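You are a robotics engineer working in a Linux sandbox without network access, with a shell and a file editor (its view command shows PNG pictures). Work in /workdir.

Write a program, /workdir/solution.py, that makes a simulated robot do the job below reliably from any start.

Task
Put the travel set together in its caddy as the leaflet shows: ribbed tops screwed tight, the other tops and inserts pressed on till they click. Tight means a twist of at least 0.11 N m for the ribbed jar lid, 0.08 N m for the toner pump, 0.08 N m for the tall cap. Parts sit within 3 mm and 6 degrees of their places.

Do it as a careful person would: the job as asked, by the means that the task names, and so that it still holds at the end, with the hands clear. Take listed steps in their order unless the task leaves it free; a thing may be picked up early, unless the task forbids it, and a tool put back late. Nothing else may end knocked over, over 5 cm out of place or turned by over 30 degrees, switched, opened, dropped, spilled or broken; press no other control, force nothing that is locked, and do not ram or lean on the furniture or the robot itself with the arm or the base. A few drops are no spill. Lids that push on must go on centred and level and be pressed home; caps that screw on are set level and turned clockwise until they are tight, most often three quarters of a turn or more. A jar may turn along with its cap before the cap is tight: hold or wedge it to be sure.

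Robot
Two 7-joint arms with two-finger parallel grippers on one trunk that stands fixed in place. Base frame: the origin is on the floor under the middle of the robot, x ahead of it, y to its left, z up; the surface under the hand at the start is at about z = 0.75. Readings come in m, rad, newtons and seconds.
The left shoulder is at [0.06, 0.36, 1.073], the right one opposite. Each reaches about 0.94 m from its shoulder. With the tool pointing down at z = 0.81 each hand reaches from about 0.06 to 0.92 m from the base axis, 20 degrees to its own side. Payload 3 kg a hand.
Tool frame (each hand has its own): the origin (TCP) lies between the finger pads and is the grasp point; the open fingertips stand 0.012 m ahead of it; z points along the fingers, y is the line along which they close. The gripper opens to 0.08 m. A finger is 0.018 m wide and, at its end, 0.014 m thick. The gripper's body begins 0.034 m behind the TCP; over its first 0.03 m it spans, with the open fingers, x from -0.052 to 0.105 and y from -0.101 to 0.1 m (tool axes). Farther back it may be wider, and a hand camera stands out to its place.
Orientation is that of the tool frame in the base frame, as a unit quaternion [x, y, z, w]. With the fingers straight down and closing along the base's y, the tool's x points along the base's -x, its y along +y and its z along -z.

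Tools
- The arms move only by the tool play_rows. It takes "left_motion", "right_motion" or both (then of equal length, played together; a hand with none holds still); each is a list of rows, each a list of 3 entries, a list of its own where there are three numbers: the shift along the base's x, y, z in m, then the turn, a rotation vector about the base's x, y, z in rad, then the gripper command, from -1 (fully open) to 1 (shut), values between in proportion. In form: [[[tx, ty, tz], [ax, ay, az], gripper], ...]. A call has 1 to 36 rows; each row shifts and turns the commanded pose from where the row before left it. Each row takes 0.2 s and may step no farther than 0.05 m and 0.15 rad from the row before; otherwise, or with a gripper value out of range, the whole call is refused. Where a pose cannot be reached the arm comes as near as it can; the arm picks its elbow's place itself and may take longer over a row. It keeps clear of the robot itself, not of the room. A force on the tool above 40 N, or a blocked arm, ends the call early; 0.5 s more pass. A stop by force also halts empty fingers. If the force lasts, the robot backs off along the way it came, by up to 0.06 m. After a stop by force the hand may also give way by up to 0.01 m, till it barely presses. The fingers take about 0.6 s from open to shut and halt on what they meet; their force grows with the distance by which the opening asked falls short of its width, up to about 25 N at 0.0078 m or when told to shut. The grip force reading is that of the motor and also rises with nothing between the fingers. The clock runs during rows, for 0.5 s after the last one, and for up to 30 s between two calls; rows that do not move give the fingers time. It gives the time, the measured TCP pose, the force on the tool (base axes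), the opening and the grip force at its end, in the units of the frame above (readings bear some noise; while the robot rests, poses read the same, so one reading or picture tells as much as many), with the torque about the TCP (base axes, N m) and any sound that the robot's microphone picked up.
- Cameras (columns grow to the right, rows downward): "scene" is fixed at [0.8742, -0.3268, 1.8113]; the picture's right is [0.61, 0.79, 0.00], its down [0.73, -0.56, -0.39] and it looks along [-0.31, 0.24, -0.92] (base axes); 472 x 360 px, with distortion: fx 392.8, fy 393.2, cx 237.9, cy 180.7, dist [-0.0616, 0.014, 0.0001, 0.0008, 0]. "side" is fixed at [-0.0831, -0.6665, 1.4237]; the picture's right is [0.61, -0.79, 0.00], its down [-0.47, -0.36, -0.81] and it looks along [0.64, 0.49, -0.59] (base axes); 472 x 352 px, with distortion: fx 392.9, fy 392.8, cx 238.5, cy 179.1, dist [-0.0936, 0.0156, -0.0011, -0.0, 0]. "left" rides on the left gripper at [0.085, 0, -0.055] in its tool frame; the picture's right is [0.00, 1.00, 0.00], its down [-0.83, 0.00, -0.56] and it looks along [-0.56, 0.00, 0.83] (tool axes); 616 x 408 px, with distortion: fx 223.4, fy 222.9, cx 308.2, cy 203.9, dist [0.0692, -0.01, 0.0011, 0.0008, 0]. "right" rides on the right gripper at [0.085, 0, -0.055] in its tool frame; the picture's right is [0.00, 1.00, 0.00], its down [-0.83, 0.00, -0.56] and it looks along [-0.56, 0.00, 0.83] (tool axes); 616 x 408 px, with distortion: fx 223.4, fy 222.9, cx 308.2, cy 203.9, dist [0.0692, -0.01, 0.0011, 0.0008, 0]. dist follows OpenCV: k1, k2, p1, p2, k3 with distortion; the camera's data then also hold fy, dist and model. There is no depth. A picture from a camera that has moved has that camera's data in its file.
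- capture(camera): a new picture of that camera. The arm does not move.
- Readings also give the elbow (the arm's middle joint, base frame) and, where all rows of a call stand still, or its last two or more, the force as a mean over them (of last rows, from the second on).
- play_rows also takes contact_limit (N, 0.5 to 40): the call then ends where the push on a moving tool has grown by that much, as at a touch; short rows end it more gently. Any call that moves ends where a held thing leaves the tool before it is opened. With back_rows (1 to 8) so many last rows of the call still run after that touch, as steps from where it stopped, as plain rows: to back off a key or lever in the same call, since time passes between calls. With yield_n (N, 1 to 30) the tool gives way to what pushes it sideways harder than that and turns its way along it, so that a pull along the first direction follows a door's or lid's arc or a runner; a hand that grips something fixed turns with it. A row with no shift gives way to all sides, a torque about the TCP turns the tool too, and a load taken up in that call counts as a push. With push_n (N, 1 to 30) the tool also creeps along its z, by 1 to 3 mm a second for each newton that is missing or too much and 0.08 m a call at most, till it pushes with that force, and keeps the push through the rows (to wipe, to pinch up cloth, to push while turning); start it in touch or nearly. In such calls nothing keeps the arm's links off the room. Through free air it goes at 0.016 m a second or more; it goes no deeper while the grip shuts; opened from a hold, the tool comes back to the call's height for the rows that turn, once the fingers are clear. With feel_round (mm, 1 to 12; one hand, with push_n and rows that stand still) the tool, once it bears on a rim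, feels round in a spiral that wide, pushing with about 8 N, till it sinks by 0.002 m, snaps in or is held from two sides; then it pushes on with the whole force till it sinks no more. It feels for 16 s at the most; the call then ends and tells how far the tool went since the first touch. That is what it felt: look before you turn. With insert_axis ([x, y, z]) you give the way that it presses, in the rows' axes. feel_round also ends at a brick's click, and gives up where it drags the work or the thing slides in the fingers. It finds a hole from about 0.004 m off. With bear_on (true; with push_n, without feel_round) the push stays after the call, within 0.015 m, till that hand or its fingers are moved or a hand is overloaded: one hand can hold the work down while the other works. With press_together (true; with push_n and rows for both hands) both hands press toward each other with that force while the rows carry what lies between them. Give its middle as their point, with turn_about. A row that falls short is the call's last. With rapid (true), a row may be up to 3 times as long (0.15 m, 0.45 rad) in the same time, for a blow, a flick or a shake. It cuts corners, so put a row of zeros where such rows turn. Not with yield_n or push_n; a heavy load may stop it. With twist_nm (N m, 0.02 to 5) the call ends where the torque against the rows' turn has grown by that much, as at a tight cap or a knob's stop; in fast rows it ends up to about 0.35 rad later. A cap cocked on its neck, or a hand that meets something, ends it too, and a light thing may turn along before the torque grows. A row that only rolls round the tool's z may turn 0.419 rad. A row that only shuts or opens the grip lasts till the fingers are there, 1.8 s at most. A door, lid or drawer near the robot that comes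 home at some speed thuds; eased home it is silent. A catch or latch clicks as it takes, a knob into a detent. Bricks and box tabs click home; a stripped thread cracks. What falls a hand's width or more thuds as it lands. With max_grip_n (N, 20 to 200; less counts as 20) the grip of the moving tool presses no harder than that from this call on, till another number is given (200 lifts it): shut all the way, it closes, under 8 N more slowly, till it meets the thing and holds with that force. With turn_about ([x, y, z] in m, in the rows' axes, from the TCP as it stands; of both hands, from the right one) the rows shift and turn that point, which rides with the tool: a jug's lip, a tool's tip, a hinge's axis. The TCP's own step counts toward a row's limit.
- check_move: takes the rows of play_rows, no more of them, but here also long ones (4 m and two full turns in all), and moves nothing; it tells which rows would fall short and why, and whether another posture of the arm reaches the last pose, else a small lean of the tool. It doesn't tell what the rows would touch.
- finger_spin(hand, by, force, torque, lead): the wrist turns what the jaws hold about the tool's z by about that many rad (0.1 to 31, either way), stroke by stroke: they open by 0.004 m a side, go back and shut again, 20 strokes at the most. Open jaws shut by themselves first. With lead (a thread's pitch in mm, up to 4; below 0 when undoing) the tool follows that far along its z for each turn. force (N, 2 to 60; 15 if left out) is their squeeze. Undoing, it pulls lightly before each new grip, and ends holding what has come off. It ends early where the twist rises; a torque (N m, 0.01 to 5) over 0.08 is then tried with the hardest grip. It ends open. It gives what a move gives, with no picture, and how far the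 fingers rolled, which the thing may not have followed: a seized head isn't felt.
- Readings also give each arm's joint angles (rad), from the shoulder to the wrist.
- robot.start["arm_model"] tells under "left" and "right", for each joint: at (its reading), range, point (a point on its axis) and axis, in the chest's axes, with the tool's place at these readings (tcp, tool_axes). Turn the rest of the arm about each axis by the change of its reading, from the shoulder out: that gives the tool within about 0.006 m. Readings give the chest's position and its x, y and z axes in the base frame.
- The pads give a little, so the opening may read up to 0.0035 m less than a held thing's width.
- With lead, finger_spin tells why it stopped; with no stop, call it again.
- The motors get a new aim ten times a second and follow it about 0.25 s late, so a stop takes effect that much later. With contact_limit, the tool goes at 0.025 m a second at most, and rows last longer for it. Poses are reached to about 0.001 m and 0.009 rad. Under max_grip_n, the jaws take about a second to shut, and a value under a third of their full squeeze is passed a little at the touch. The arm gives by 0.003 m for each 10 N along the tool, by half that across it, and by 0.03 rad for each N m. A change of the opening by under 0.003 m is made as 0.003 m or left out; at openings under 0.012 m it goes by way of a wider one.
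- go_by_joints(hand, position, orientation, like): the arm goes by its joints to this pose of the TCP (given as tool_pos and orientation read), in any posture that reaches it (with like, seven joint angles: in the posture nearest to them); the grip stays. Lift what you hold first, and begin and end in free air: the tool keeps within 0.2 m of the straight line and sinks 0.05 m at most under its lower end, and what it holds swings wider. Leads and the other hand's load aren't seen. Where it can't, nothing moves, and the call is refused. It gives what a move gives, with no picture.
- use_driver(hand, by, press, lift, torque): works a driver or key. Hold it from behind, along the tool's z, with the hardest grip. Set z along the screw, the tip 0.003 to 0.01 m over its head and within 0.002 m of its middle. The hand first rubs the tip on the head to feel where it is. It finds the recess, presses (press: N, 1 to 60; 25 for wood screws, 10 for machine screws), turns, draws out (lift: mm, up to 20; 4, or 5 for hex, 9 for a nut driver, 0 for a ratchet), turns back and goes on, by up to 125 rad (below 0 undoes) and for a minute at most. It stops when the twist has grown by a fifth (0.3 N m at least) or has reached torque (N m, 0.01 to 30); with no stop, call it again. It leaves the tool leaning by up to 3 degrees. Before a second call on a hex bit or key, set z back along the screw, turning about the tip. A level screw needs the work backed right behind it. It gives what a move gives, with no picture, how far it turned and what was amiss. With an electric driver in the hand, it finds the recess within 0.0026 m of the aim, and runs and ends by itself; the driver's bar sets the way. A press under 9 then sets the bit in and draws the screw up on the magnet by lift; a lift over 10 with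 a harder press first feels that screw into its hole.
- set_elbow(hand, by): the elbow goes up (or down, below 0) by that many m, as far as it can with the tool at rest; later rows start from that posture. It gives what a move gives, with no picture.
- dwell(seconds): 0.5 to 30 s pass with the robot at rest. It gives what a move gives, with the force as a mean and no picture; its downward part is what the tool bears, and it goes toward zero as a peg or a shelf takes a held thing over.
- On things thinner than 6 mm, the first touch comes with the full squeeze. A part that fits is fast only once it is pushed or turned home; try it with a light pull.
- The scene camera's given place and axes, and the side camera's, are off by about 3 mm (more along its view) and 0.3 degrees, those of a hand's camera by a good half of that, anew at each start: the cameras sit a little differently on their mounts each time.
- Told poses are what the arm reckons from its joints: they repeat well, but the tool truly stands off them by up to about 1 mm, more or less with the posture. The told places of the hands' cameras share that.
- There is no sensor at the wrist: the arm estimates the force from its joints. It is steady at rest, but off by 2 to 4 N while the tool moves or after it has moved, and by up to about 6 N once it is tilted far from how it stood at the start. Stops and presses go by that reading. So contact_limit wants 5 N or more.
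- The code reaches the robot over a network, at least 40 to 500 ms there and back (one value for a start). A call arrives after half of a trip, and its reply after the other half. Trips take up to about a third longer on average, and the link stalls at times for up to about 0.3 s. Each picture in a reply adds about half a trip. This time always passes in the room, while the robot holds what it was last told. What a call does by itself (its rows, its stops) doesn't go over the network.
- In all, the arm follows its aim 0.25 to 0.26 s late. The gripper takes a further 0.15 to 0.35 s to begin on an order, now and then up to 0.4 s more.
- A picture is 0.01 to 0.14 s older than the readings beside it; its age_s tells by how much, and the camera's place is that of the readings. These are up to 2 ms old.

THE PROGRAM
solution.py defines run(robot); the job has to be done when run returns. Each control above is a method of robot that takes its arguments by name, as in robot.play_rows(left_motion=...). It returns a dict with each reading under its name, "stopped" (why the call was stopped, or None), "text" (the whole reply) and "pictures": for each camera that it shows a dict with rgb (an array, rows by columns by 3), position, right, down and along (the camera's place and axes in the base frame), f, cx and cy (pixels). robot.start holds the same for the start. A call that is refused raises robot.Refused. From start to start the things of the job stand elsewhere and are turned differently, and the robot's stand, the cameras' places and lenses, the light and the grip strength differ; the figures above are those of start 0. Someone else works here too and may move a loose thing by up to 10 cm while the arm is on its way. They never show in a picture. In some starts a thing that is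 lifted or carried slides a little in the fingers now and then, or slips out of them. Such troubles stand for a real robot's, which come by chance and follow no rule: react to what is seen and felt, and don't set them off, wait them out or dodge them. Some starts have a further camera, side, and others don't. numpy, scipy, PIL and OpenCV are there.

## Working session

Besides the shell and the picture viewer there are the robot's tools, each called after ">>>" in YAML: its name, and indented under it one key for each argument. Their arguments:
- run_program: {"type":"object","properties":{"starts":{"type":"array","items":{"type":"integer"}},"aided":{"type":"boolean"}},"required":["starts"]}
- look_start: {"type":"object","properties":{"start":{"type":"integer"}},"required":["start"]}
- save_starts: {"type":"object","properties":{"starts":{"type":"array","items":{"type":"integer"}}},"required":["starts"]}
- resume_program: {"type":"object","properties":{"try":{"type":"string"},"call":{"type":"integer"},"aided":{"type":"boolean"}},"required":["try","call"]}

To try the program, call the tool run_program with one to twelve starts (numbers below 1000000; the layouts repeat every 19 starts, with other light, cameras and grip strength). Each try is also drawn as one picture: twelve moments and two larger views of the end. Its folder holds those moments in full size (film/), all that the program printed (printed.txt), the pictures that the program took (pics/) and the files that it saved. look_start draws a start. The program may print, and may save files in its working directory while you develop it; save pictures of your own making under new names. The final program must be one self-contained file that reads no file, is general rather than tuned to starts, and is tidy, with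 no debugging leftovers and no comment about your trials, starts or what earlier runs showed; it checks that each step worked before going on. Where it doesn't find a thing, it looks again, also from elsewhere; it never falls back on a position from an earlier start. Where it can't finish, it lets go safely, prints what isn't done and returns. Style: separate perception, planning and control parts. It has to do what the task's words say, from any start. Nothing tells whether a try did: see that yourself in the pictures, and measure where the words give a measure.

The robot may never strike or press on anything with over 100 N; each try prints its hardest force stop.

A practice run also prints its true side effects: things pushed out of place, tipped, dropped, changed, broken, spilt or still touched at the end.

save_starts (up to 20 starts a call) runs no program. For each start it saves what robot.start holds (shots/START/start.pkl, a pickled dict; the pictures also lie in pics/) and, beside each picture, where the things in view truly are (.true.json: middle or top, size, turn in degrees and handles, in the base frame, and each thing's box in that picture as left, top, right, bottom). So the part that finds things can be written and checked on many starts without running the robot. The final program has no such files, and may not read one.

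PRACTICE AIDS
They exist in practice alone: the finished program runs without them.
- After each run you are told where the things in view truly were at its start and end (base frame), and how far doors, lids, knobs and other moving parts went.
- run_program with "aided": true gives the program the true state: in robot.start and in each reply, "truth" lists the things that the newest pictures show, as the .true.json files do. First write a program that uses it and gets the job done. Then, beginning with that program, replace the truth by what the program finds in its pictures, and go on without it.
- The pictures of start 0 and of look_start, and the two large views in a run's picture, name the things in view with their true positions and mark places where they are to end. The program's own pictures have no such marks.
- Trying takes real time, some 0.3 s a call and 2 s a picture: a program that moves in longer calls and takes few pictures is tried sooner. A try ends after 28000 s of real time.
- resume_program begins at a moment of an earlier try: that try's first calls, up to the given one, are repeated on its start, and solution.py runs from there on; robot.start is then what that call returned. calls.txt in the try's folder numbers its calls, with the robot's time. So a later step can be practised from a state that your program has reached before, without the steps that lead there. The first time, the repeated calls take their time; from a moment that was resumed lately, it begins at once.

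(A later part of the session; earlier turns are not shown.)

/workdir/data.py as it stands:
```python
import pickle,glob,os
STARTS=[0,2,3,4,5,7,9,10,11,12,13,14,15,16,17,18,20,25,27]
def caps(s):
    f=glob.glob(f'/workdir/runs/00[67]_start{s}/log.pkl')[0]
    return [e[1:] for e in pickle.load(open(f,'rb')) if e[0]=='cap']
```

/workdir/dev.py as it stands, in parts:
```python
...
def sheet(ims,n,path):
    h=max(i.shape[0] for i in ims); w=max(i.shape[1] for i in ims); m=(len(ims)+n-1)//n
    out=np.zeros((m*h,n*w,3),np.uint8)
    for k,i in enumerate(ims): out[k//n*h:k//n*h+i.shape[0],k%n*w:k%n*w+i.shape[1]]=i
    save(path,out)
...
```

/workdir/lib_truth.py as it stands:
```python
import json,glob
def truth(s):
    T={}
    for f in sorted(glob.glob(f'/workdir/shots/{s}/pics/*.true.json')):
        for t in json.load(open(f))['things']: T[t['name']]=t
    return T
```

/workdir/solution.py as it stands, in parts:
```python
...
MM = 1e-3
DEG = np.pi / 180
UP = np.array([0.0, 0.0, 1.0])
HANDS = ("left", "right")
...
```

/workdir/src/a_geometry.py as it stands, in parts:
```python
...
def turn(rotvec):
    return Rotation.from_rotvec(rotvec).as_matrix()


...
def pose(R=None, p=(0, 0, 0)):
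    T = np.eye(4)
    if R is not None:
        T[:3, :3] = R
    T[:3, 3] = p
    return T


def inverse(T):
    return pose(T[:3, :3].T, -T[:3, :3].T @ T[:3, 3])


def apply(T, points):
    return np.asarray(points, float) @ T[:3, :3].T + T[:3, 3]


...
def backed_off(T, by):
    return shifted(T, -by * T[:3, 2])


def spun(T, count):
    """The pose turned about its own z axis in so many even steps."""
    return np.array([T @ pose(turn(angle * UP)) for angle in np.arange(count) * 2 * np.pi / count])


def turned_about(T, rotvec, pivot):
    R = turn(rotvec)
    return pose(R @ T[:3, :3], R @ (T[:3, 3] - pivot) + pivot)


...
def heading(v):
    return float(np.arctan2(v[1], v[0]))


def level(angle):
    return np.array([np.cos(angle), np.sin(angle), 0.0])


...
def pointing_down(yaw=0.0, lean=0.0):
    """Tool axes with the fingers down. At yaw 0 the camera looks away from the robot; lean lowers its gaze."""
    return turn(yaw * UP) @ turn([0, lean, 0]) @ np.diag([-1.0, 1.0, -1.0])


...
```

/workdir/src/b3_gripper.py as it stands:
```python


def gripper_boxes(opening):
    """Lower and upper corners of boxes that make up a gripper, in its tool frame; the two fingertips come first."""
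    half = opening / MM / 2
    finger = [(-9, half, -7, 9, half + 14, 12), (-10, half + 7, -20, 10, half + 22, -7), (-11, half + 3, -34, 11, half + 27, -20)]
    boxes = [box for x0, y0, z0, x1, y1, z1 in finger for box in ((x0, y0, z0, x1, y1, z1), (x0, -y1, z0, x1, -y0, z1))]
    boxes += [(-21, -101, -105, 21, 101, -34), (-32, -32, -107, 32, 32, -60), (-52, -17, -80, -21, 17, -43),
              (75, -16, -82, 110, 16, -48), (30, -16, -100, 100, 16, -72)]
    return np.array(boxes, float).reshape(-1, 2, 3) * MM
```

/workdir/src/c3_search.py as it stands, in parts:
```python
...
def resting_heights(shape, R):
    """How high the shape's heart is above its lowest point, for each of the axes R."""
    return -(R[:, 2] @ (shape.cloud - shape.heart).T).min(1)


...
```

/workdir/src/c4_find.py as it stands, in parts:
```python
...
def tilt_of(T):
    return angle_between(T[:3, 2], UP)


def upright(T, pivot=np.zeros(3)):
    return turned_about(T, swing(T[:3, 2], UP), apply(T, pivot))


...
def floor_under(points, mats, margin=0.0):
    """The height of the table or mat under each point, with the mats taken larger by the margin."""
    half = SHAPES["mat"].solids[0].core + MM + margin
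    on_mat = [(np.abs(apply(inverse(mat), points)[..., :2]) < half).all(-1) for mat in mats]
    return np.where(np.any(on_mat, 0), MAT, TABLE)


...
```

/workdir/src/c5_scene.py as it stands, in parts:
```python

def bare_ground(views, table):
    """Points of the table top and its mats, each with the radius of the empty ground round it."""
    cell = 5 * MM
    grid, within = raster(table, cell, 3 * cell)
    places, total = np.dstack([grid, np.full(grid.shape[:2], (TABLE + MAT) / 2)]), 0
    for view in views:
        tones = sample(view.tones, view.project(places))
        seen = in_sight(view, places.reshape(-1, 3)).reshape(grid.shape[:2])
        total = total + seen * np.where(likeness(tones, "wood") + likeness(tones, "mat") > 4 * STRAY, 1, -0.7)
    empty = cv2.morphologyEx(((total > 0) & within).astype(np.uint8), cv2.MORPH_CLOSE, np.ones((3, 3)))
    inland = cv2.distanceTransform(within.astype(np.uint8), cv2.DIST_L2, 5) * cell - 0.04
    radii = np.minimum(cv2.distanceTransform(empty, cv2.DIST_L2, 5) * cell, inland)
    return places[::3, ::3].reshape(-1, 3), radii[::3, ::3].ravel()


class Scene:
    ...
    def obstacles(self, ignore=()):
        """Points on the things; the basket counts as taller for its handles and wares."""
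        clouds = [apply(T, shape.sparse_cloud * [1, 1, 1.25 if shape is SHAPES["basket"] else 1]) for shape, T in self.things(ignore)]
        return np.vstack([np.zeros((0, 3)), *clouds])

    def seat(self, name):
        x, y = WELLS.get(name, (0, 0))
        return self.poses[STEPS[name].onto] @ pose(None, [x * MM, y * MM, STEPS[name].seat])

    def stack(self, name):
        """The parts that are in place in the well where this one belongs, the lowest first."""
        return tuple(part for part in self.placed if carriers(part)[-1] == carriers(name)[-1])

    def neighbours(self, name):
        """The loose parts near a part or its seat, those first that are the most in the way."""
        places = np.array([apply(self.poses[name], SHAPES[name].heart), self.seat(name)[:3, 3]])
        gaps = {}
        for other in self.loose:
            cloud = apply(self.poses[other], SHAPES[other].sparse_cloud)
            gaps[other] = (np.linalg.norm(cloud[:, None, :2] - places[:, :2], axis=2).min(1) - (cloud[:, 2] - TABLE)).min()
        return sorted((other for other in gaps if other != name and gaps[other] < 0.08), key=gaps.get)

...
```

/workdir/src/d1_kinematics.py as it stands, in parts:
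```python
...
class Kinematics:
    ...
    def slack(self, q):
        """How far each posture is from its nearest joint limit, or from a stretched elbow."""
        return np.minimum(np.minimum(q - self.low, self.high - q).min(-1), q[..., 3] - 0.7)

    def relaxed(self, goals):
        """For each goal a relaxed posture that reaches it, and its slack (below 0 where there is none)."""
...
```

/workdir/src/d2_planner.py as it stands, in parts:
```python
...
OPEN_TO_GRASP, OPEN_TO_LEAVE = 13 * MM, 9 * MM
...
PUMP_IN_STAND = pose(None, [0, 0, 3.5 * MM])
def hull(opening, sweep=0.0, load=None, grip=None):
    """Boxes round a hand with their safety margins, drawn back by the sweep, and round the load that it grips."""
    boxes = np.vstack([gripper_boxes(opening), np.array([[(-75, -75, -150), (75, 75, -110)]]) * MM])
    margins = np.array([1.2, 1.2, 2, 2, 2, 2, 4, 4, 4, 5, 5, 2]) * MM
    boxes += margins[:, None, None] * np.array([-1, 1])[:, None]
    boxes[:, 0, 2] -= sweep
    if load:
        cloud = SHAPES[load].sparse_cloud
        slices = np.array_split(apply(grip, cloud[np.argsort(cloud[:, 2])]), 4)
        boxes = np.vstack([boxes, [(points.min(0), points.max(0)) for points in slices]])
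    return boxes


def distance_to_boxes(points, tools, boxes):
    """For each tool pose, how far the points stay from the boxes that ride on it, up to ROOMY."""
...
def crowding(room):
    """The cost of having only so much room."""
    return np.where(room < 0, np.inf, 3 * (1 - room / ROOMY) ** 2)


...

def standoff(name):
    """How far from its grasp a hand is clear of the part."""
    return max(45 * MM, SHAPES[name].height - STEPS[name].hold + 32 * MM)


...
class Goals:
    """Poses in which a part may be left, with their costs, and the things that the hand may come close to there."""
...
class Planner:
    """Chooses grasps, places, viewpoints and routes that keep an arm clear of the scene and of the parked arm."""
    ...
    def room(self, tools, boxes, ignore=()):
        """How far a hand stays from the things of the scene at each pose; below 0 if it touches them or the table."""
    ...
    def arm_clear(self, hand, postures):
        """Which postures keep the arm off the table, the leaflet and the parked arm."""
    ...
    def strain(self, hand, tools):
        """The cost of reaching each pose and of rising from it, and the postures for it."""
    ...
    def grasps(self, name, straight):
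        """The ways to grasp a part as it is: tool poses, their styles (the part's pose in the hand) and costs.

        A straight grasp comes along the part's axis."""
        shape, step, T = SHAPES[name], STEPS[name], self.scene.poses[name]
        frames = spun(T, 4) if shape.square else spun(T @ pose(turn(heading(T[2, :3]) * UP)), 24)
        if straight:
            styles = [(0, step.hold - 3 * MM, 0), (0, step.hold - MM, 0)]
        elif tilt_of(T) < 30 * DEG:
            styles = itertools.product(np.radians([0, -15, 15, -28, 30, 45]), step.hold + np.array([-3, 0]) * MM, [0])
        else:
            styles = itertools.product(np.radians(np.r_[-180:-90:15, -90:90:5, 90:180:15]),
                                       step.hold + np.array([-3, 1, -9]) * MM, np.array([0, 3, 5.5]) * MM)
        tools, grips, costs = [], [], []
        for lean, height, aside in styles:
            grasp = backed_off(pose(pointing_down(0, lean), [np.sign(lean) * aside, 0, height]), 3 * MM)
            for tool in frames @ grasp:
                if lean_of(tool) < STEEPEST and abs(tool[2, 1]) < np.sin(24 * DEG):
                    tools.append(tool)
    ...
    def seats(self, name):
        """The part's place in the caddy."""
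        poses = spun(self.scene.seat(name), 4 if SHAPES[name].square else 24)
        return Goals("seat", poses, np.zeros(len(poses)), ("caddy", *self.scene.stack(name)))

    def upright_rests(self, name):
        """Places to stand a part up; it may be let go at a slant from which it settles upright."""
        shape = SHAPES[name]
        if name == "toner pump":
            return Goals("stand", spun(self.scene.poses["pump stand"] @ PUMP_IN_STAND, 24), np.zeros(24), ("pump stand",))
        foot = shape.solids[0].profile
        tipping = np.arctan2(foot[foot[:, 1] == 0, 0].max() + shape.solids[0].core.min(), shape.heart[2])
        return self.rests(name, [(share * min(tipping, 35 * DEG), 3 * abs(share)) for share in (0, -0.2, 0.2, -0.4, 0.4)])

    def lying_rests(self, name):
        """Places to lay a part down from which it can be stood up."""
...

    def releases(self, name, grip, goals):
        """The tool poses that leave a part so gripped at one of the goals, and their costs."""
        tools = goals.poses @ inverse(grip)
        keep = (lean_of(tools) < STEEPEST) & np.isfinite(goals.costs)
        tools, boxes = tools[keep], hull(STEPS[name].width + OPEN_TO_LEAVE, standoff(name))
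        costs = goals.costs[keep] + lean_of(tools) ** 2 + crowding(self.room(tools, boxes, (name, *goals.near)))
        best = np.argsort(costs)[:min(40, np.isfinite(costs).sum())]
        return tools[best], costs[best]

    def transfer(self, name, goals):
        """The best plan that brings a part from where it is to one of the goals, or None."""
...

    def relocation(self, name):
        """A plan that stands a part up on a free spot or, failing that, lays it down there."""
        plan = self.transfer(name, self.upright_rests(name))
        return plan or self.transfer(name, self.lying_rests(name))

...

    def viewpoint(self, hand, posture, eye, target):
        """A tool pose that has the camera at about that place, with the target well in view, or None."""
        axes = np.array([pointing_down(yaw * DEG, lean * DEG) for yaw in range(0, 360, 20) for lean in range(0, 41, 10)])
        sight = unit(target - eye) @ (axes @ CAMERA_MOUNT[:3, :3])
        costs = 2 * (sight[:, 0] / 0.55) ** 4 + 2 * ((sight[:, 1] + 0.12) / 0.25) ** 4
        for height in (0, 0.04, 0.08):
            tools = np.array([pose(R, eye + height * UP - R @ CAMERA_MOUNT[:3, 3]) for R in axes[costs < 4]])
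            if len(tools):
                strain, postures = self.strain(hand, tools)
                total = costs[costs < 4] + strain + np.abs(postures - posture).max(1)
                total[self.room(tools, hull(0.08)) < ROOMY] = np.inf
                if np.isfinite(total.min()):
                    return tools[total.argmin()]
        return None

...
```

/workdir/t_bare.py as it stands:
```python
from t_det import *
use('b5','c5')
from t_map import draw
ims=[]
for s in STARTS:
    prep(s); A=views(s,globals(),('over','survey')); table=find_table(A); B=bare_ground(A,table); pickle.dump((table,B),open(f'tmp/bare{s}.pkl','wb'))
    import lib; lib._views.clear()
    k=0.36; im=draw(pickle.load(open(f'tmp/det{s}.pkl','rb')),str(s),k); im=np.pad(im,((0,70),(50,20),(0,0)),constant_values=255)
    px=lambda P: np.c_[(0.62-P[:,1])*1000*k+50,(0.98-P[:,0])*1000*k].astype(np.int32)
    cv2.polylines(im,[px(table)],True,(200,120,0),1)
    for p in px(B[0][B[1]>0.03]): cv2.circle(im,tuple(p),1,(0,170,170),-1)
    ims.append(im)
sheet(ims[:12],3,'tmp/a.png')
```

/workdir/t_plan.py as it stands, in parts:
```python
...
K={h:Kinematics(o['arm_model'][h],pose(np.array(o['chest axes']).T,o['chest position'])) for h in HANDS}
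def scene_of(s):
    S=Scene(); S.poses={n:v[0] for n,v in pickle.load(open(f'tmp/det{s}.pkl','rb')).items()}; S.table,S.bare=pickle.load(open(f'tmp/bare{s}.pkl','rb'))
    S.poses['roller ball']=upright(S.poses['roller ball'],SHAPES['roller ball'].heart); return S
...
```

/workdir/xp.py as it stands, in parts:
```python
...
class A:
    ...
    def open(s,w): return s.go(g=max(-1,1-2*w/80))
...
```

```bash
cd /workdir; cat > plan_all.sh <<'EOF'
export OMP_NUM_THREADS=1 OPENBLAS_NUM_THREADS=1
(python t_plan.py 0 2 3 4 5 7 9 10 11 12 > tmp/o1 2>&1 &  python t_plan.py 13 14 15 16 17 18 20 25 27 > tmp/o2 2>&1; wait); cat tmp/o1 tmp/o2 | cut -c1-520
EOF
bash plan_all.sh
```

```text
0 5s 7 jumps balm cap:l 87>14 (lean 22>51, 4cm) | toner pump:l 90>0 (lean 35>55, 12cm)
2 6s 3 jumps brush handle:r 0>0 (lean 30>30, 23cm) | toner pump:l 89>0 (lean 34>55, 11cm)
3 7s 3 jumps toner pump:l 90>0 (lean 40>50, 10cm) | tall cap:r 0>0 (lean 30>30, 6cm) | FAIL narrow cover
4 10s 6 jumps *tall cap:r 19>0 (lean 19>0, 40cm) | brush handle:l 90>10 (lean 25>55, 9cm) | toner bottle:r 71>9 (lean 6>56, 60cm) | FAIL toner pump
5 7s 4 jumps tight lip balm 1.0 | balm cap:l 0>0 (lean 15>15, 8cm) | *pump button:l 0>0 (lean 15>15, 14cm) | FAIL toner pump
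7 5s 7 jumps range jar lid 90 | FAIL toner pump | talc cap:r 0>0 (lean 28>28, 14cm)
9 12s 6 jumps *toner bottle:l 0>0 (lean 0>0, 20cm) | FAIL roller bottle | sifter:r 0>0 (lean 15>15, 19cm) | *pump button:l 0>0 (lean 15>15, 11cm) | FAIL toner pump
10 6s 2 jumps tight lip balm 2.1 | *narrow cover:l 0>0 (lean 0>0, 9cm) | FAIL toner pump
11 24s 6 jumps brush handle:r 50>0 (lean 12>50, 36cm) | balm cap:l 87>14 (lean 27>46, 5cm) | toner pump:l 90>0 (lean 35>55, 8cm)
12 8s 3 jumps tight wide cover 2.4 | tight balm cap 0.7 | range jar lid 135 | *toner bottle:l 0>0 (lean 0>0, 24cm) | *ball holder:l 0>0 (lean 15>15, 14cm) | FAIL roller bottle | FAIL toner pump
13 26s 12 jumps *talc shaker:r 0>0 (lean 15>15, 33cm) | FAIL brush handle | brush head:r 0>0 (lean 30>30, 24cm) | brush head:r 0>0 (lean 15>15, 0cm) | brush head:r 0>0 (lean 15>15, 0cm) | brush head:r 0>0 (lean 15>15, 0cm) | brush head:r 0>0 (lean 15>15, 0cm) | brush head:r 0>0 (lean 15>15, 0cm) | LOOP brush head | *tall cap:l 0>0 (lean 15>15, 7cm) | wide cover:l 0>0 (lean 28>28, 4cm) | wide cover:l 0>0 (lean 28>28, 0cm) | wide cover:l 0>0 (lean 28>28, 0cm) | wide cover:l 0>0 (lean 28>28, 0cm) | wide cover:l 0>0 (l
14 6s 6 jumps ball holder:r 17>0 (lean 29>45, 8cm) | toner pump:l 90>0 (lean 35>55, 20cm) | FAIL roller ball
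15 14s 5 jumps tight lip balm 2.6 | square jar:r 0>0 (lean 15>15, 77cm) | *narrow cover:l 15>0 (lean 0>15, 22cm) | *pump button:l 0>0 (lean 15>15, 6cm) | FAIL toner pump | pump button:l 0>0 (lean 0>0, 0cm) | pump button:l 0>0 (lean 0>0, 0cm) | pump button:l 0>0 (lean 0>0, 0cm) | pump button:l 0>0 (lean 0>0, 0cm) | pump button:l 0>0 (lean 0>0, 0cm) | pump button:l 0>0 (lean 0>0, 0cm) | LOOP pump button
16 22s 1 jumps *toner bottle:r 0>0 (lean 0>0, 74cm) | *narrow cover:l 0>0 (lean 0>0, 6cm) | FAIL balm cap | FAIL toner pump | tight tall cap 2.1
17 39s 6 jumps *cream refill:l 0>0 (lean 0>0, 12cm) | *cream refill:l 0>0 (lean 0>0, 0cm) | *cream refill:l 0>0 (lean 0>0, 0cm) | *cream refill:l 0>0 (lean 0>0, 0cm) | *cream refill:l 0>0 (lean 0>0, 0cm) | *cream refill:l 0>0 (lean 0>0, 0cm) | LOOP lip balm | wide cover:r 0>0 (lean 30>30, 6cm) | balm cap:l 87>14 (lean 47>26, 18cm) | *narrow cover:l 14>0 (lean 33>45, 5cm) | *narrow cover:l 0>0 (lean 30>30, 0cm) | *narrow cover:l 0>0 (lean 30>30, 0cm) | *narrow cover:l 0>0 (lean 30>30, 0cm) | *narrow cover:l 0>0 (lea
18 4s 2 jumps toner pump:l 91>0 (lean 36>55, 8cm)
20 5s 1 jumps wide cover:r 0>0 (lean 30>30, 5cm) | FAIL toner pump
25 21s 4 jumps tight brush handle 2.7 | *toner bottle:r 0>0 (lean 0>0, 77cm) | tight square jar 0.2 | talc shaker:r 58>0 (lean 25>35, 38cm) | toner pump:l 90>0 (lean 40>50, 13cm) | FAIL narrow cover
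27 6s 10 jumps tight square jar 0.3 | FAIL toner pump | narrow cover:l 89>7 (lean 49>33, 22cm)
```

```bash
cd /workdir; cat > t_diag.py <<'EOF'
from t_plan import *
def state(s,name):
    S=scene_of(s)
    for n in STEPS:
        if n==name: break
        S.poses[n]=S.seat(n); S.placed.append(n)
    return S,Planner(S,K)
def diag(s,name):
    S,P=state(s,name); print('==',s,name,S.poses[name][:3,3],'axis',S.poses[name][:3,2])
    for straight in ([True,False] if tilt_of(S.poses[name])<0.5 else [False]):
        tools,grips,costs=P.grasps(name,straight); leans=np.array([np.degrees(np.arctan2(-inverse(g)[0,2],-inverse(g)[2,2])) for g in grips])
        print(' straight',straight,len(tools),'leans',sorted(set(leans.round().astype(int).tolist())))
        if len(tools):
            for h in HANDS:
                q,sl=K[h].relaxed(tools); st,_=P.strain(h,tools); print('  ',h,'slack>.15',(sl>0.15).sum(),'clear',P.arm_clear(h,q).sum(),'ok leans',sorted(set(leans[np.isfinite(st)].round().astype(int).tolist())))
        for goals in ([P.seats(name)] if straight else [P.upright_rests(name),P.lying_rests(name)]):
            r={}
            for l in sorted(set(leans.round())):
                g=grips[np.flatnonzero(leans.round()==l)[0]]; t,c=P.releases(name,g,goals)
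                if len(t): r[int(l)]=(len(t),*[int(np.isfinite(P.strain(h,t)[0]).sum()) for h in HANDS])
            print('  goals',goals.kind,len(goals.poses),np.isfinite(goals.costs).sum(),r)
if __name__=='__main__':
    a=sys.argv[1:]
    for s,n in zip(a[::2],a[1::2]): diag(int(s),n)
EOF
python t_diag.py 7 "toner pump" 27 "toner pump" 3 "narrow cover" 14 "roller ball" 13 "brush head" 16 "balm cap" 9 "roller bottle" 17 "lip balm"
```

```text
== 7 toner pump [0.7  0.32 0.76] axis [-0.99  0.13  0.01]
 straight False 12 leans [-90, -85, 85, 90]
   left slack>.15 12 clear 12 ok leans [-90, -85, 85, 90]
   right slack>.15 0 clear 12 ok leans []
  goals stand 24 24 {}
  goals floor 96 0 {}
== 27 toner pump [0.61 0.32 0.76] axis [-0.96  0.29  0.03]
 straight False 10 leans [-80, -75, -70, 70, 75, 80]
   left slack>.15 10 clear 10 ok leans [-80, -75, -70, 70, 75, 80]
   right slack>.15 0 clear 10 ok leans []
  goals stand 24 24 {}
  goals floor 96 0 {}
== 3 narrow cover [0.62 0.09 0.76] axis [ 0.99 -0.15 -0.02]
 straight False 34 leans [-105, -90, -85, 120, 135]
   left slack>.15 28 clear 34 ok leans [-105, -90, -85, 120]
   right slack>.15 34 clear 34 ok leans [-105, -90, -85, 120, 135]
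  goals floor 480 480 {}
  goals floor 192 0 {}
== 14 roller ball [ 0.65 -0.26  0.75] axis [-0. -0.  1.]
 straight True 0 leans []
  goals seat 24 24 {}
 straight False 0 leans []
  goals floor 480 480 {}
  goals floor 192 0 {}
== 13 brush head [ 0.32 -0.48  0.76] axis [0. 0. 1.]
 straight True 48 leans [0]
   left slack>.15 0 clear 48 ok leans []
   right slack>.15 0 clear 48 ok leans []
  goals seat 24 24 {0: (24, 22, 0)}
 straight False 146 leans [-28, -15, 0, 15, 30, 45]
   left slack>.15 0 clear 146 ok leans []
   right slack>.15 60 clear 146 ok leans [-28, 15, 30, 45]
  goals floor 480 480 {-28: (40, 0, 22), -15: (40, 0, 23), 0: (40, 0, 21), 15: (40, 0, 21), 30: (40, 0, 23), 45: (40, 0, 22)}
  goals floor 192 0 {}
== 16 balm cap [0.41 0.4  0.76] axis [-0.94  0.34  0.09]
 straight False 142 leans [-90, -85, -80, -75, -70, -65, -60, -55, -50, -45, -40, -35, 55, 60, 65, 70, 75, 80, 85, 90, 105, 120]
   left slack>.15 72 clear 142 ok leans [90, 105, 120]
   right slack>.15 0 clear 142 ok leans []
  goals floor 480 480 {-45: (4, 1, 2), -40: (31, 26, 13), -35: (40, 32, 14), 55: (40, 33, 3), 60: (24, 18, 5), 65: (17, 14, 2)}
  goals floor 192 0 {}
== 9 roller bottle [0.67 0.25 0.77] axis [1.   0.03 0.02]
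 straight False 45 leans [-105, -90, -85, -80, -75, -70, 105]
   left slack>.15 45 clear 45 ok leans [-105, -90, -85, -80, -75, -70, 105]
   right slack>.15 0 clear 45 ok leans []
  goals floor 480 480 {}
  goals floor 192 0 {}
== 17 lip balm [0.55 0.12 0.76] axis [ 0. -1.  0.]
 straight False 32 leans [-90, -85, -80, -75, 75, 80, 85, 90, 105]
   left slack>.15 28 clear 32 ok leans [-90, -85, -80, -75, 105]
   right slack>.15 22 clear 32 ok leans [-75, 75, 80, 85, 90, 105]
  goals floor 480 480 {}
  goals floor 192 0 {}
```

```bash
cd /workdir; cat > t.py <<'EOF'
from t_diag import *
for s in (0,2,14):
    name='toner pump'; S,P=state(s,name)
    tools,grips,costs=P.grasps(name,False); leans=np.array([np.degrees(np.arctan2(-inverse(g)[0,2],-inverse(g)[2,2])) for g in grips]).round()
    st,q=P.strain('left',tools); G=P.upright_rests(name)
    for l in (-55,-50,-45,-40,35,40,50,55):
        i=np.flatnonzero(leans==l)
        if len(i):
            i=i[costs[i].argmin()]; t,c=P.releases(name,grips[i],G); d=P.strain('left',t)[0] if len(t) else 0
            print(s,l,'pick %.1f strain %.1f'%(costs[i],st[i]),q[i],inverse(grips[i])[:3,3]*1000,'drop',np.sort(c+d)[:3])
EOF
python t.py
```

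```text
0 -55 pick 2.5 strain 0.0 [ 0.33  0.65  0.04  1.92 -0.17  1.18 -0.11] [-7.96  0.   67.72] drop [0.92 0.92 0.92]
2 -55 pick 3.7 strain 0.3 [ 0.1   0.37  0.08  2.49 -2.1   0.42 -0.48] [-7.96  0.   77.72] drop [0.92 0.92 0.92]
14 -55 pick 2.2 strain 0.0 [0.11 0.44 0.08 2.34 0.48 0.9  0.34] [-7.96  0.   73.72] drop [0.92 0.92 0.92]
14 -50 pick 3.1 strain 0.0 [0.08 0.48 0.08 2.28 0.49 1.   0.32] [-7.8   0.   73.93] drop [0.76 0.76 0.76]
14 -45 pick 4.7 strain 0.0 [0.07 0.52 0.08 2.24 0.5  1.09 0.31] [-7.62  0.   68.12] drop [0.62 0.62 0.62]
```

```bash
cd /workdir; ls runs/002_start0/pics runs/003_start0/pics runs/005_start0/pics | head -80 | tr '\n' ' '; cat > t.py <<'EOF'
from lib import *
ims=[]
for s in (0,1,4,7):
    for c in ('scene','side'):
        im=cv2.imread(f'shots/{s}/pics/000_{c}.png')[...,::-1]; ims.append(cv2.convertScaleAbs(im,alpha=1.3))
sheet(ims,4,'tmp/a.png')
EOF
python t.py
```

```text
runs/002_start0/pics: 000_left.json 000_left.png 000_right.json 000_right.png 000_scene.json 000_scene.png 000_side.json 000_side.png 003_left.json 003_left.png 006_left.json 006_left.png 008_left.json 008_left.png 010_left.json 010_left.png 013_left.json 013_left.png  runs/003_start0/pics: 000_left.json 000_left.png 000_right.json 000_right.png 000_scene.json 000_scene.png 000_side.json 000_side.png 002_left.json 002_left.png 004_left.json 004_left.png 007_left.json 007_left.png 009_left.json 009_left.png 012_left.json 012_left.png 018_right.json 018_right.png 020_right.json 020_right.png 024_right.json 024_right.png 031_left.json 031_left.png 033_left.json 033_left.png 036_left.json 036_left.png 038_left.json 038_left.png 041_left.json 041_left.png 046_right.json 046_right.png 048_right.json 048_right.png 050_right.json 050_right.png 053_right.json 053_right.png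 055_right.json 055_right.png  runs/005_start0/pics: 000_left.json 000_left.png 000_right.json 000_right.png 000_scene.json 000_scene.png 000_side.json 000_side.png 012_right.json 012_right.png 015_right.json 015_right.png 031_right.json 
```

View /workdir/tmp/a.png

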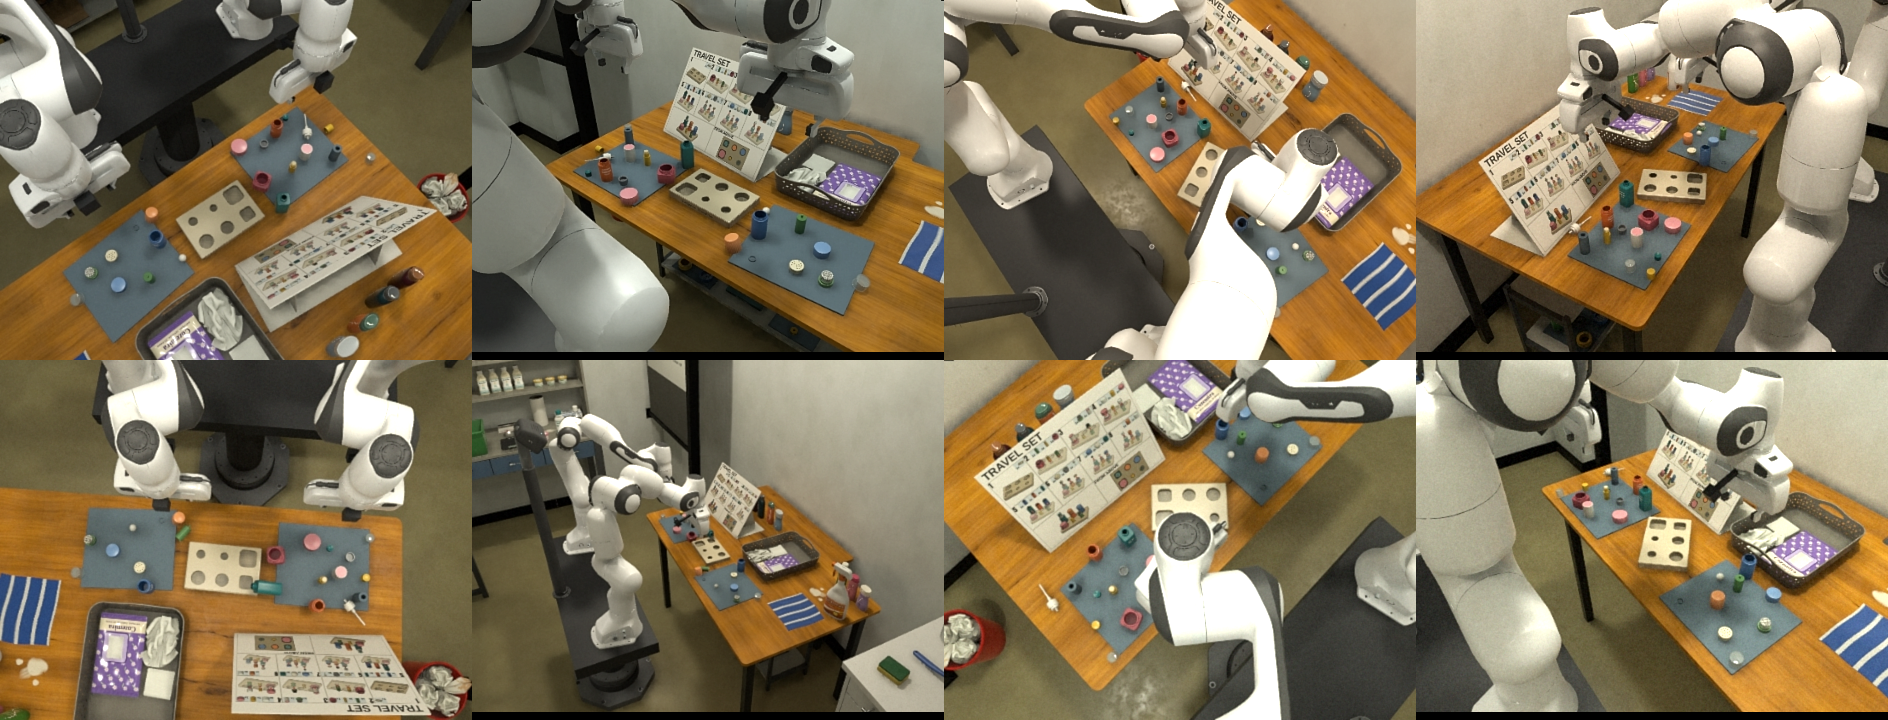

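```bash
cd /workdir; python - <<'EOF'
p='src/b3_gripper.py'; s=open(p).read()
s=s.replace('''(75, -16, -82, 110, 16, -48), (30, -16, -100, 100, 16, -72)]''','''(75, -16, -82, 110, 16, -48), (30, -16, -100, 100, 16, -72), (-44, -44, -160, 44, 44, -107),
              (-28, -90, -150, 28, 0, -110)]''')
open(p,'w').write(s)
p='src/d1_kinematics.py'; s=open(p).read()
s=s.replace('''        """How far each posture is from its nearest joint limit, or from a stretched elbow."""
        return np.minimum(np.minimum(q - self.low, self.high - q).min(-1), q[..., 3] - 0.7)''','''        """How far each posture is from its nearest joint limit, or from a stretched elbow.

        The bend of the elbow follows from the tool's distance alone, so it needs less reserve."""
        return np.minimum((np.minimum(q - self.low, self.high - q) * [1, 1, 1, 2, 1, 1, 1]).min(-1), q[..., 3] - 0.7)''')
open(p,'w').write(s)
p='src/d2_planner.py'; s=open(p).read()
s=s.replace('''    boxes = np.vstack([gripper_boxes(opening), np.array([[(-75, -75, -150), (75, 75, -110)]]) * MM])
    margins = np.array([1.2, 1.2, 2, 2, 2, 2, 4, 4, 4, 5, 5, 2]) * MM
    boxes += margins[:, None, None] * np.array([-1, 1])[:, None]
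''','''    margins = np.array([1.2, 1.2, 2, 2, 2, 2, 3, 3, 3, 5, 5, 3, 3]) * MM
    boxes = gripper_boxes(opening) + margins[:, None, None] * np.array([-1, 1])[:, None]
''')
s=s.replace('''        frames = spun(T, 4) if shape.square else spun(T @ pose(turn(heading(T[2, :3]) * UP)), 24)
''','''        frames = spun(T, 4) if shape.square else spun(T @ pose(turn(heading(T[2, :3]) * UP)), 24)
        if name == "roller ball" and straight:
            slants = [turned_about(T, slant * DEG * level(way * DEG), apply(T, shape.heart))
                      for slant in (15, 30) for way in range(0, 360, 45)]
            frames = np.vstack([frames, *(spun(slanted, 24) for slanted in slants)])
''')
a=s.index('    def upright_rests'); b=s.index('    def releases')
s=s[:a]+'''    def upright_rests(self, name, shun):
        """Places to stand a part up; it may be let go at a slant from which it settles upright."""
        shape, step = SHAPES[name], STEPS[name]
        if name == "toner pump":
            return Goals("stand", spun(self.scene.poses["pump stand"] @ PUMP_IN_STAND, 24), np.zeros(24), ("pump stand",))
        foot = shape.solids[0].profile
        tipping = min(np.arctan2(foot[foot[:, 1] == 0, 0].max() + shape.solids[0].core.min(), shape.heart[2]), 35 * DEG)
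        grasp = pose(pointing_down(), step.hold * UP)
        hands = [hand for hand in HANDS if np.isfinite(self.strain(hand, spun(self.scene.seat(name, True), 8) @ grasp)[0]).any()]
        poses, costs = [], []
        for cost, spot in self.scene.free_spots(name, shun):
            cost += self.grasp_costs(name, spun(pose(None, spot), 12) @ grasp, hands or HANDS).min()
            for yaw, share in itertools.product(range(0, 360, 30), (0, -0.2, 0.2, -0.4, 0.4)):
                poses.append(resting(shape, spot, yaw * DEG, share * tipping))
                costs.append(cost + 3 * abs(share))
        return Goals("floor", np.reshape(poses, (-1, 4, 4)), np.array(costs))

    def lying_rests(self, name, shun):
        """Places to lay a part down from which it can be stood up."""
        shape, spots = SHAPES[name], self.scene.free_spots(name, shun)
        poses = np.reshape([resting(shape, spot, yaw * DEG, -np.pi / 2) for _, spot in spots for yaw in range(0, 360, 20)], (-1, 4, 4))
        grasp = pose(pointing_down(np.pi, -45 * DEG), [8 * MM, 0, STEPS[name].hold])
        costs = np.repeat([cost for cost, _ in spots], 18) + self.grasp_costs(name, poses @ grasp, HANDS)
        return Goals("floor", np.vstack([poses, poses @ pose(turn(np.pi * UP))]), np.tile(costs, 2))

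    def grasp_costs(self, name, tools, hands):
        """The costs of grasping the part at these tool poses with the better of the hands."""
        costs = crowding(self.room(tools, hull(STEPS[name].width + OPEN_TO_GRASP, standoff(name)), (name,)))
        return costs + np.min([self.strain(hand, tools)[0] for hand in hands], axis=0) if len(tools) else costs

'''+s[b:]
s=s.replace('''def standoff(name):''','''def resting(shape, spot, yaw, slant):
    """The pose of a shape that is slanted, then turned about the vertical, and touches the ground over the spot."""
    R = turn(yaw * UP) @ turn([0, slant, 0])
    return pose(R, spot + resting_heights(shape, R[None]) * UP - R @ shape.heart)


def standoff(name):''')
a=s.index('    def relocation'); b=s.index('    def viewpoint')
s=s[:a]+'''    def relocation(self, name, shun=()):
        """A plan that stands a part up on a free spot away from the points to shun or, failing that, lays it there."""
        return self.transfer(name, self.upright_rests(name, shun)) or self.transfer(name, self.lying_rests(name, shun))

    def own_move(self, name):
        """A plan that takes the part to its seat or else to a better place to start from."""
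        plan = self.transfer(name, self.seats(name)) if tilt_of(self.scene.poses[name]) < 26 * DEG else None
        return plan or self.relocation(name)

    def supposing(self, changes):
        """A planner for the scene with some things elsewhere, or gone where their pose is None."""
        other = copy.copy(self)
        other.scene = copy.copy(self.scene)
        other.scene.poses = {name: T for name, T in {**self.scene.poses, **changes}.items() if T is not None}
        return other

    def graspable(self, name):
        tools = np.vstack([self.grasps(name, straight)[0] for straight in (True, False)])
        return len(tools) > 0 and any(np.isfinite(self.strain(hand, tools)[0]).any() for hand in HANDS)

    def next_move(self, name):
        """The next plan on the way to seating a part. Parts that block it, or that it would shut in, are moved first."""
        seat, place = self.scene.seat(name), self.scene.poses[name][:3, 3]
        seated = self.supposing({name: seat})
        for other in self.scene.loose_near([seat[:3, 3]], name):
            plan = not seated.graspable(other) and self.relocation(other, [seat[:3, 3]])
            if plan:
                return plan
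        plan, blockers = self.own_move(name), self.scene.loose_near([place, seat[:3, 3]], name)
        for count in range(1, len(blockers) + 1):
            if not plan and self.supposing(dict.fromkeys(blockers[:count])).own_move(name):
                for other in reversed(blockers[:count]):
                    plan = plan or self.relocation(other, [place, seat[:3, 3]])
        return plan

'''+s[b:]
open(p,'w').write(s)
p='src/c5_scene.py'; s=open(p).read()
s=s.replace('''def bare_ground(views, table):''','''def bare_ground(views, table, mats):''')
s=s.replace('''    empty = cv2.morphologyEx(((total > 0) & within).astype(np.uint8), cv2.MORPH_CLOSE, np.ones((3, 3)))''','''    empty = (total > 0) | (floor_under(places, mats) == MAT)
    empty = cv2.morphologyEx(empty.astype(np.uint8), cv2.MORPH_CLOSE, np.ones((3, 3)))''')
s=s.replace('''cv2.DIST_L2, 5) * cell - 0.04''','''cv2.DIST_L2, 5) * cell - 0.025''')
a=s.index('    def seat'); b=s.index('    def stack')
s=s[:a]+'''    def seat(self, name):
        """Where a part belongs, going by the nearest of its carriers that is in place."""
        onto, (x, y) = STEPS[name].onto, WELLS.get(name, (0, 0))
        base = self.poses[onto] if onto == "caddy" or onto in self.placed else self.seat(onto)
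        return base @ pose(None, [x * MM, y * MM, STEPS[name].seat])

'''+s[b:]
a=s.index('    def neighbours')
s=s[:a]+'''    def loose_near(self, places, but):
        """The loose parts near any of the places, those first that are the most in a hand's way."""
        gaps = {}
        for name in set(self.loose) - {but}:
            cloud = apply(self.poses[name], SHAPES[name].sparse_cloud)
            distances = np.linalg.norm(cloud[:, None, :2] - np.array(places)[:, :2], axis=2).min(1)
            if distances.min() < 0.13:
                gaps[name] = (distances - 2 * (cloud[:, 2] - TABLE)).min()
        return sorted(gaps, key=gaps.get)

    def free_spots(self, name, shun):
        """A few flat, empty spots with their costs: the more room round them and the nearer to the part, the better."""
        reach, (points, radii) = SHAPES[name].reach, self.bare
        flat = floor_under(points, self.mats, reach + 6 * MM) == floor_under(points, self.mats, -reach - 6 * MM)
        points = points[flat & (radii > reach + 6 * MM)]
        points[:, 2] = floor_under(points, self.mats)
        gaps = cKDTree(self.obstacles((name,))[:, :2]).query(points[:, :2])[0] - reach
        origin = self.poses.get(name, self.poses["caddy"])[:3, 3]
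        costs = 2 * np.linalg.norm(points - origin, axis=1) + 0.03 / np.clip(gaps, MM, 0.12)
        from_mats = np.min([np.abs(apply(inverse(mat), points)[:, :2]).max(1) for mat in self.mats], axis=0)
        costs[(gaps < 12 * MM) | (from_mats > 0.3) | (points[:, 0] > self.poses["leaflet"][0, 3])] = np.inf
        for place in shun:
            costs[np.linalg.norm(points[:, :2] - place[:2], axis=1) < 0.14 + reach] = np.inf
        spots = []
        while len(spots) < 12 and np.isfinite(costs).any():
            spots.append((costs.min(), points[costs.argmin()]))
            costs[np.linalg.norm(points - spots[-1][1], axis=1) < 0.06] = np.inf
        return spots


'''
open(p,'w').write(s)
EOF
sed -i 's/self.scene.seat(name, True)/self.scene.seat(name)/' src/d2_planner.py
sed -i "s/B=bare_ground(A,table);/D=pickle.load(open(f'tmp\/det{s}.pkl','rb')); B=bare_ground(A,table,[D[h+' mat'][0] for h in HANDS]);/" t_bare.py; python t_bare.py;  sed -i 's/P.upright_rests(name),P.lying_rests(name)/P.upright_rests(name,()),P.lying_rests(name,())/' t_diag.py; bash plan_all.sh
```

```text
0 8s 7 jumps balm cap:l 87>14 (lean 22>51, 4cm) | toner pump:l 90>0 (lean 35>55, 12cm)
2 4s 3 jumps toner pump:l 89>0 (lean 34>55, 11cm)
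3 12s 6 jumps toner pump:l 90>0 (lean 40>50, 10cm) | narrow cover:l 91>90 (lean 14>15, 14cm) | narrow cover:l 90>7 (lean 30>53, 4cm)
4 17s 5 jumps *tall cap:r 19>0 (lean 19>0, 38cm) | brush handle:l 90>10 (lean 25>55, 9cm) | toner bottle:l 71>0 (lean 21>50, 13cm) | FAIL toner pump
5 8s 3 jumps tight lip balm 1.0 | balm cap:l 0>0 (lean 15>15, 9cm) | FAIL toner pump
7 10s 7 jumps range jar lid 95 | toner pump:l 89>90 (lean 15>0, 26cm) | toner pump:r 90>0 (lean 40>50, 20cm) | talc cap:r 0>0 (lean 28>28, 9cm)
9 27s 8 jumps roller bottle:l 89>90 (lean 19>20, 16cm) | roller bottle:r 90>0 (lean 50>40, 3cm) | sifter:r 0>0 (lean 15>15, 7cm) | toner pump:l 89>90 (lean 14>15, 20cm) | toner pump:l 90>0 (lean 45>45, 18cm)
10 7s 4 jumps tight lip balm 2.1 | toner pump:l 90>90 (lean 0>0, 12cm) | toner pump:r 90>0 (lean 40>50, 17cm)
11 30s 2 jumps brush handle:l 50>0 (lean 22>30, 13cm) | balm cap:l 87>14 (lean 27>46, 6cm) | toner pump:l 90>0 (lean 35>55, 8cm)
Traceback (most recent call last):
  File "/workdir/t_plan.py", line 43, in <module>
    for s in (list(map(int,sys.argv[1:])) or STARTS): sim(s)
                                                      ~~~^^^
  File "/workdir/t_plan.py", line 29, in sim
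    go(h,raised(drop,0.05),hull(w,0,n,p.grip)); T=drop@p.grip
    ~~^^^^^^^^^^^^^^^^^^^^^^^^^^^^^^^^^^^^^^^^
  File "/workdir/t_plan.py", line 15, in go
    else: jumps+=1; q[h]=K[h].follow(r.posture,r.then)[-1]
                         ~~~~~~~~~~~~~~~~~~~~~~~~~~~~~^^^^
TypeError: 'NoneType' object is not subscriptable
13 12s 12 jumps FAIL brush handle | brush head:r 0>0 (lean 30>30, 15cm) | wide cover:r 0>0 (lean 30>30, 19cm) | toner pump:r 91>90 (lean 14>15, 17cm) | toner pump:l 90>0 (lean 45>45, 16cm)
Traceback (most recent call last):
  File "/workdir/t_plan.py", line 43, in <module>
    for s in (list(map(int,sys.argv[1:])) or STARTS): sim(s)
                                                      ~~~^^^
  File "/workdir/t_plan.py", line 29, in sim
    go(h,raised(drop,0.05),hull(w,0,n,p.grip)); T=drop@p.grip
    ~~^^^^^^^^^^^^^^^^^^^^^^^^^^^^^^^^^^^^^^^^
  File "/workdir/t_plan.py", line 15, in go
    else: jumps+=1; q[h]=K[h].follow(r.posture,r.then)[-1]
                         ~~~~~~~~~~~~~~~~~~~~~~~~~~~~~^^^^
TypeError: 'NoneType' object is not subscriptable
```

```bash
cd /workdir; sed -i "s/else: jumps+=1; q\[h\]=K\[h\].follow(r.posture,r.then)\[-1\]/else:\n            jumps+=1; f=K[h].follow(r.posture,r.then); q[h]=K[h].relaxed(goal)[0][0] if f is None else f[-1]\n            if f is None: out.append('BADLAND slack %.2f'%K[h].slack(q[h]))/" t_plan.py
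cat > t.py <<'EOF'
from t_diag import *
def why(s,name,heights):
    S,P=state(s,name); diag(s,name); T=S.poses[name]; T=T@pose(turn(heading(T[2,:3])*UP)); w=STEPS[name].width
    for h in heights:
      for lean in (60,75,90,105,120):
        tool=T@backed_off(pose(pointing_down(0,lean*DEG),[0.003,0,h*MM]),3*MM); B=hull(w+OPEN_TO_GRASP,standoff(name)); r=[]
        for n,Tn in S.poses.items():
            if 'mat' in n: continue
            c=apply(Tn,SHAPES[n].sparse_cloud*[1,1,1.25 if n=='basket' else 1]); d=np.array([distance_to_boxes(c,tool[None],B[k:k+1])[0] for k in range(len(B))])
            if d.min()<0: r.append('%s box%d %.0f'%(n,d.argmin(),d.min()*1000))
        print('    h',h,'lean',lean,r)
why(4,'toner pump',[72]); why(5,'toner pump',[72]); why(13,'brush handle',[35,15])
EOF
python t.py
```

```text
== 4 toner pump [0.75 0.38 0.77] axis [-0.74 -0.67 -0.  ]
 straight False 0 leans []
  goals stand 24 24 {}
  goals floor 432 214 {}
    h 72 lean 60 ['pump stand box6 -10']
    h 72 lean 75 ['pump stand box4 -13']
    h 72 lean 90 ['pump stand box6 -11']
    h 72 lean 105 ['pump stand box6 -13']
    h 72 lean 120 ['pump stand box6 -13']
== 5 toner pump [0.72 0.26 0.77] axis [-0.25 -0.97 -0.01]
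 straight False 0 leans []
  goals stand 24 24 {}
  goals floor 432 268 {}
    h 72 lean 60 ['leaflet box6 -6', 'pump stand box0 -7']
    h 72 lean 75 ['leaflet box6 -5', 'pump stand box6 -9']
    h 72 lean 90 ['leaflet box6 -6', 'pump stand box4 -12']
    h 72 lean 105 ['leaflet box6 -8', 'pump stand box6 -14']
    h 72 lean 120 ['leaflet box6 -16', 'pump stand box6 -18']
== 13 brush handle [ 0.46 -0.21  0.76] axis [-0.05  1.   -0.  ]
 straight False 0 leans []
  goals floor 720 540 {}
  goals floor 432 154 {}
    h 35 lean 60 ['basket box6 -4', 'caddy box3 -3']
    h 35 lean 75 ['basket box6 -18', 'caddy box3 -1']
    h 35 lean 90 ['basket box6 -22']
    h 35 lean 105 ['basket box6 -22']
    h 35 lean 120 ['basket box6 -23']
    h 15 lean 60 ['basket box6 -22']
    h 15 lean 75 ['basket box6 -23']
    h 15 lean 90 ['basket box6 -24']
    h 15 lean 105 ['basket box6 -23']
    h 15 lean 120 ['basket box6 -22']
```

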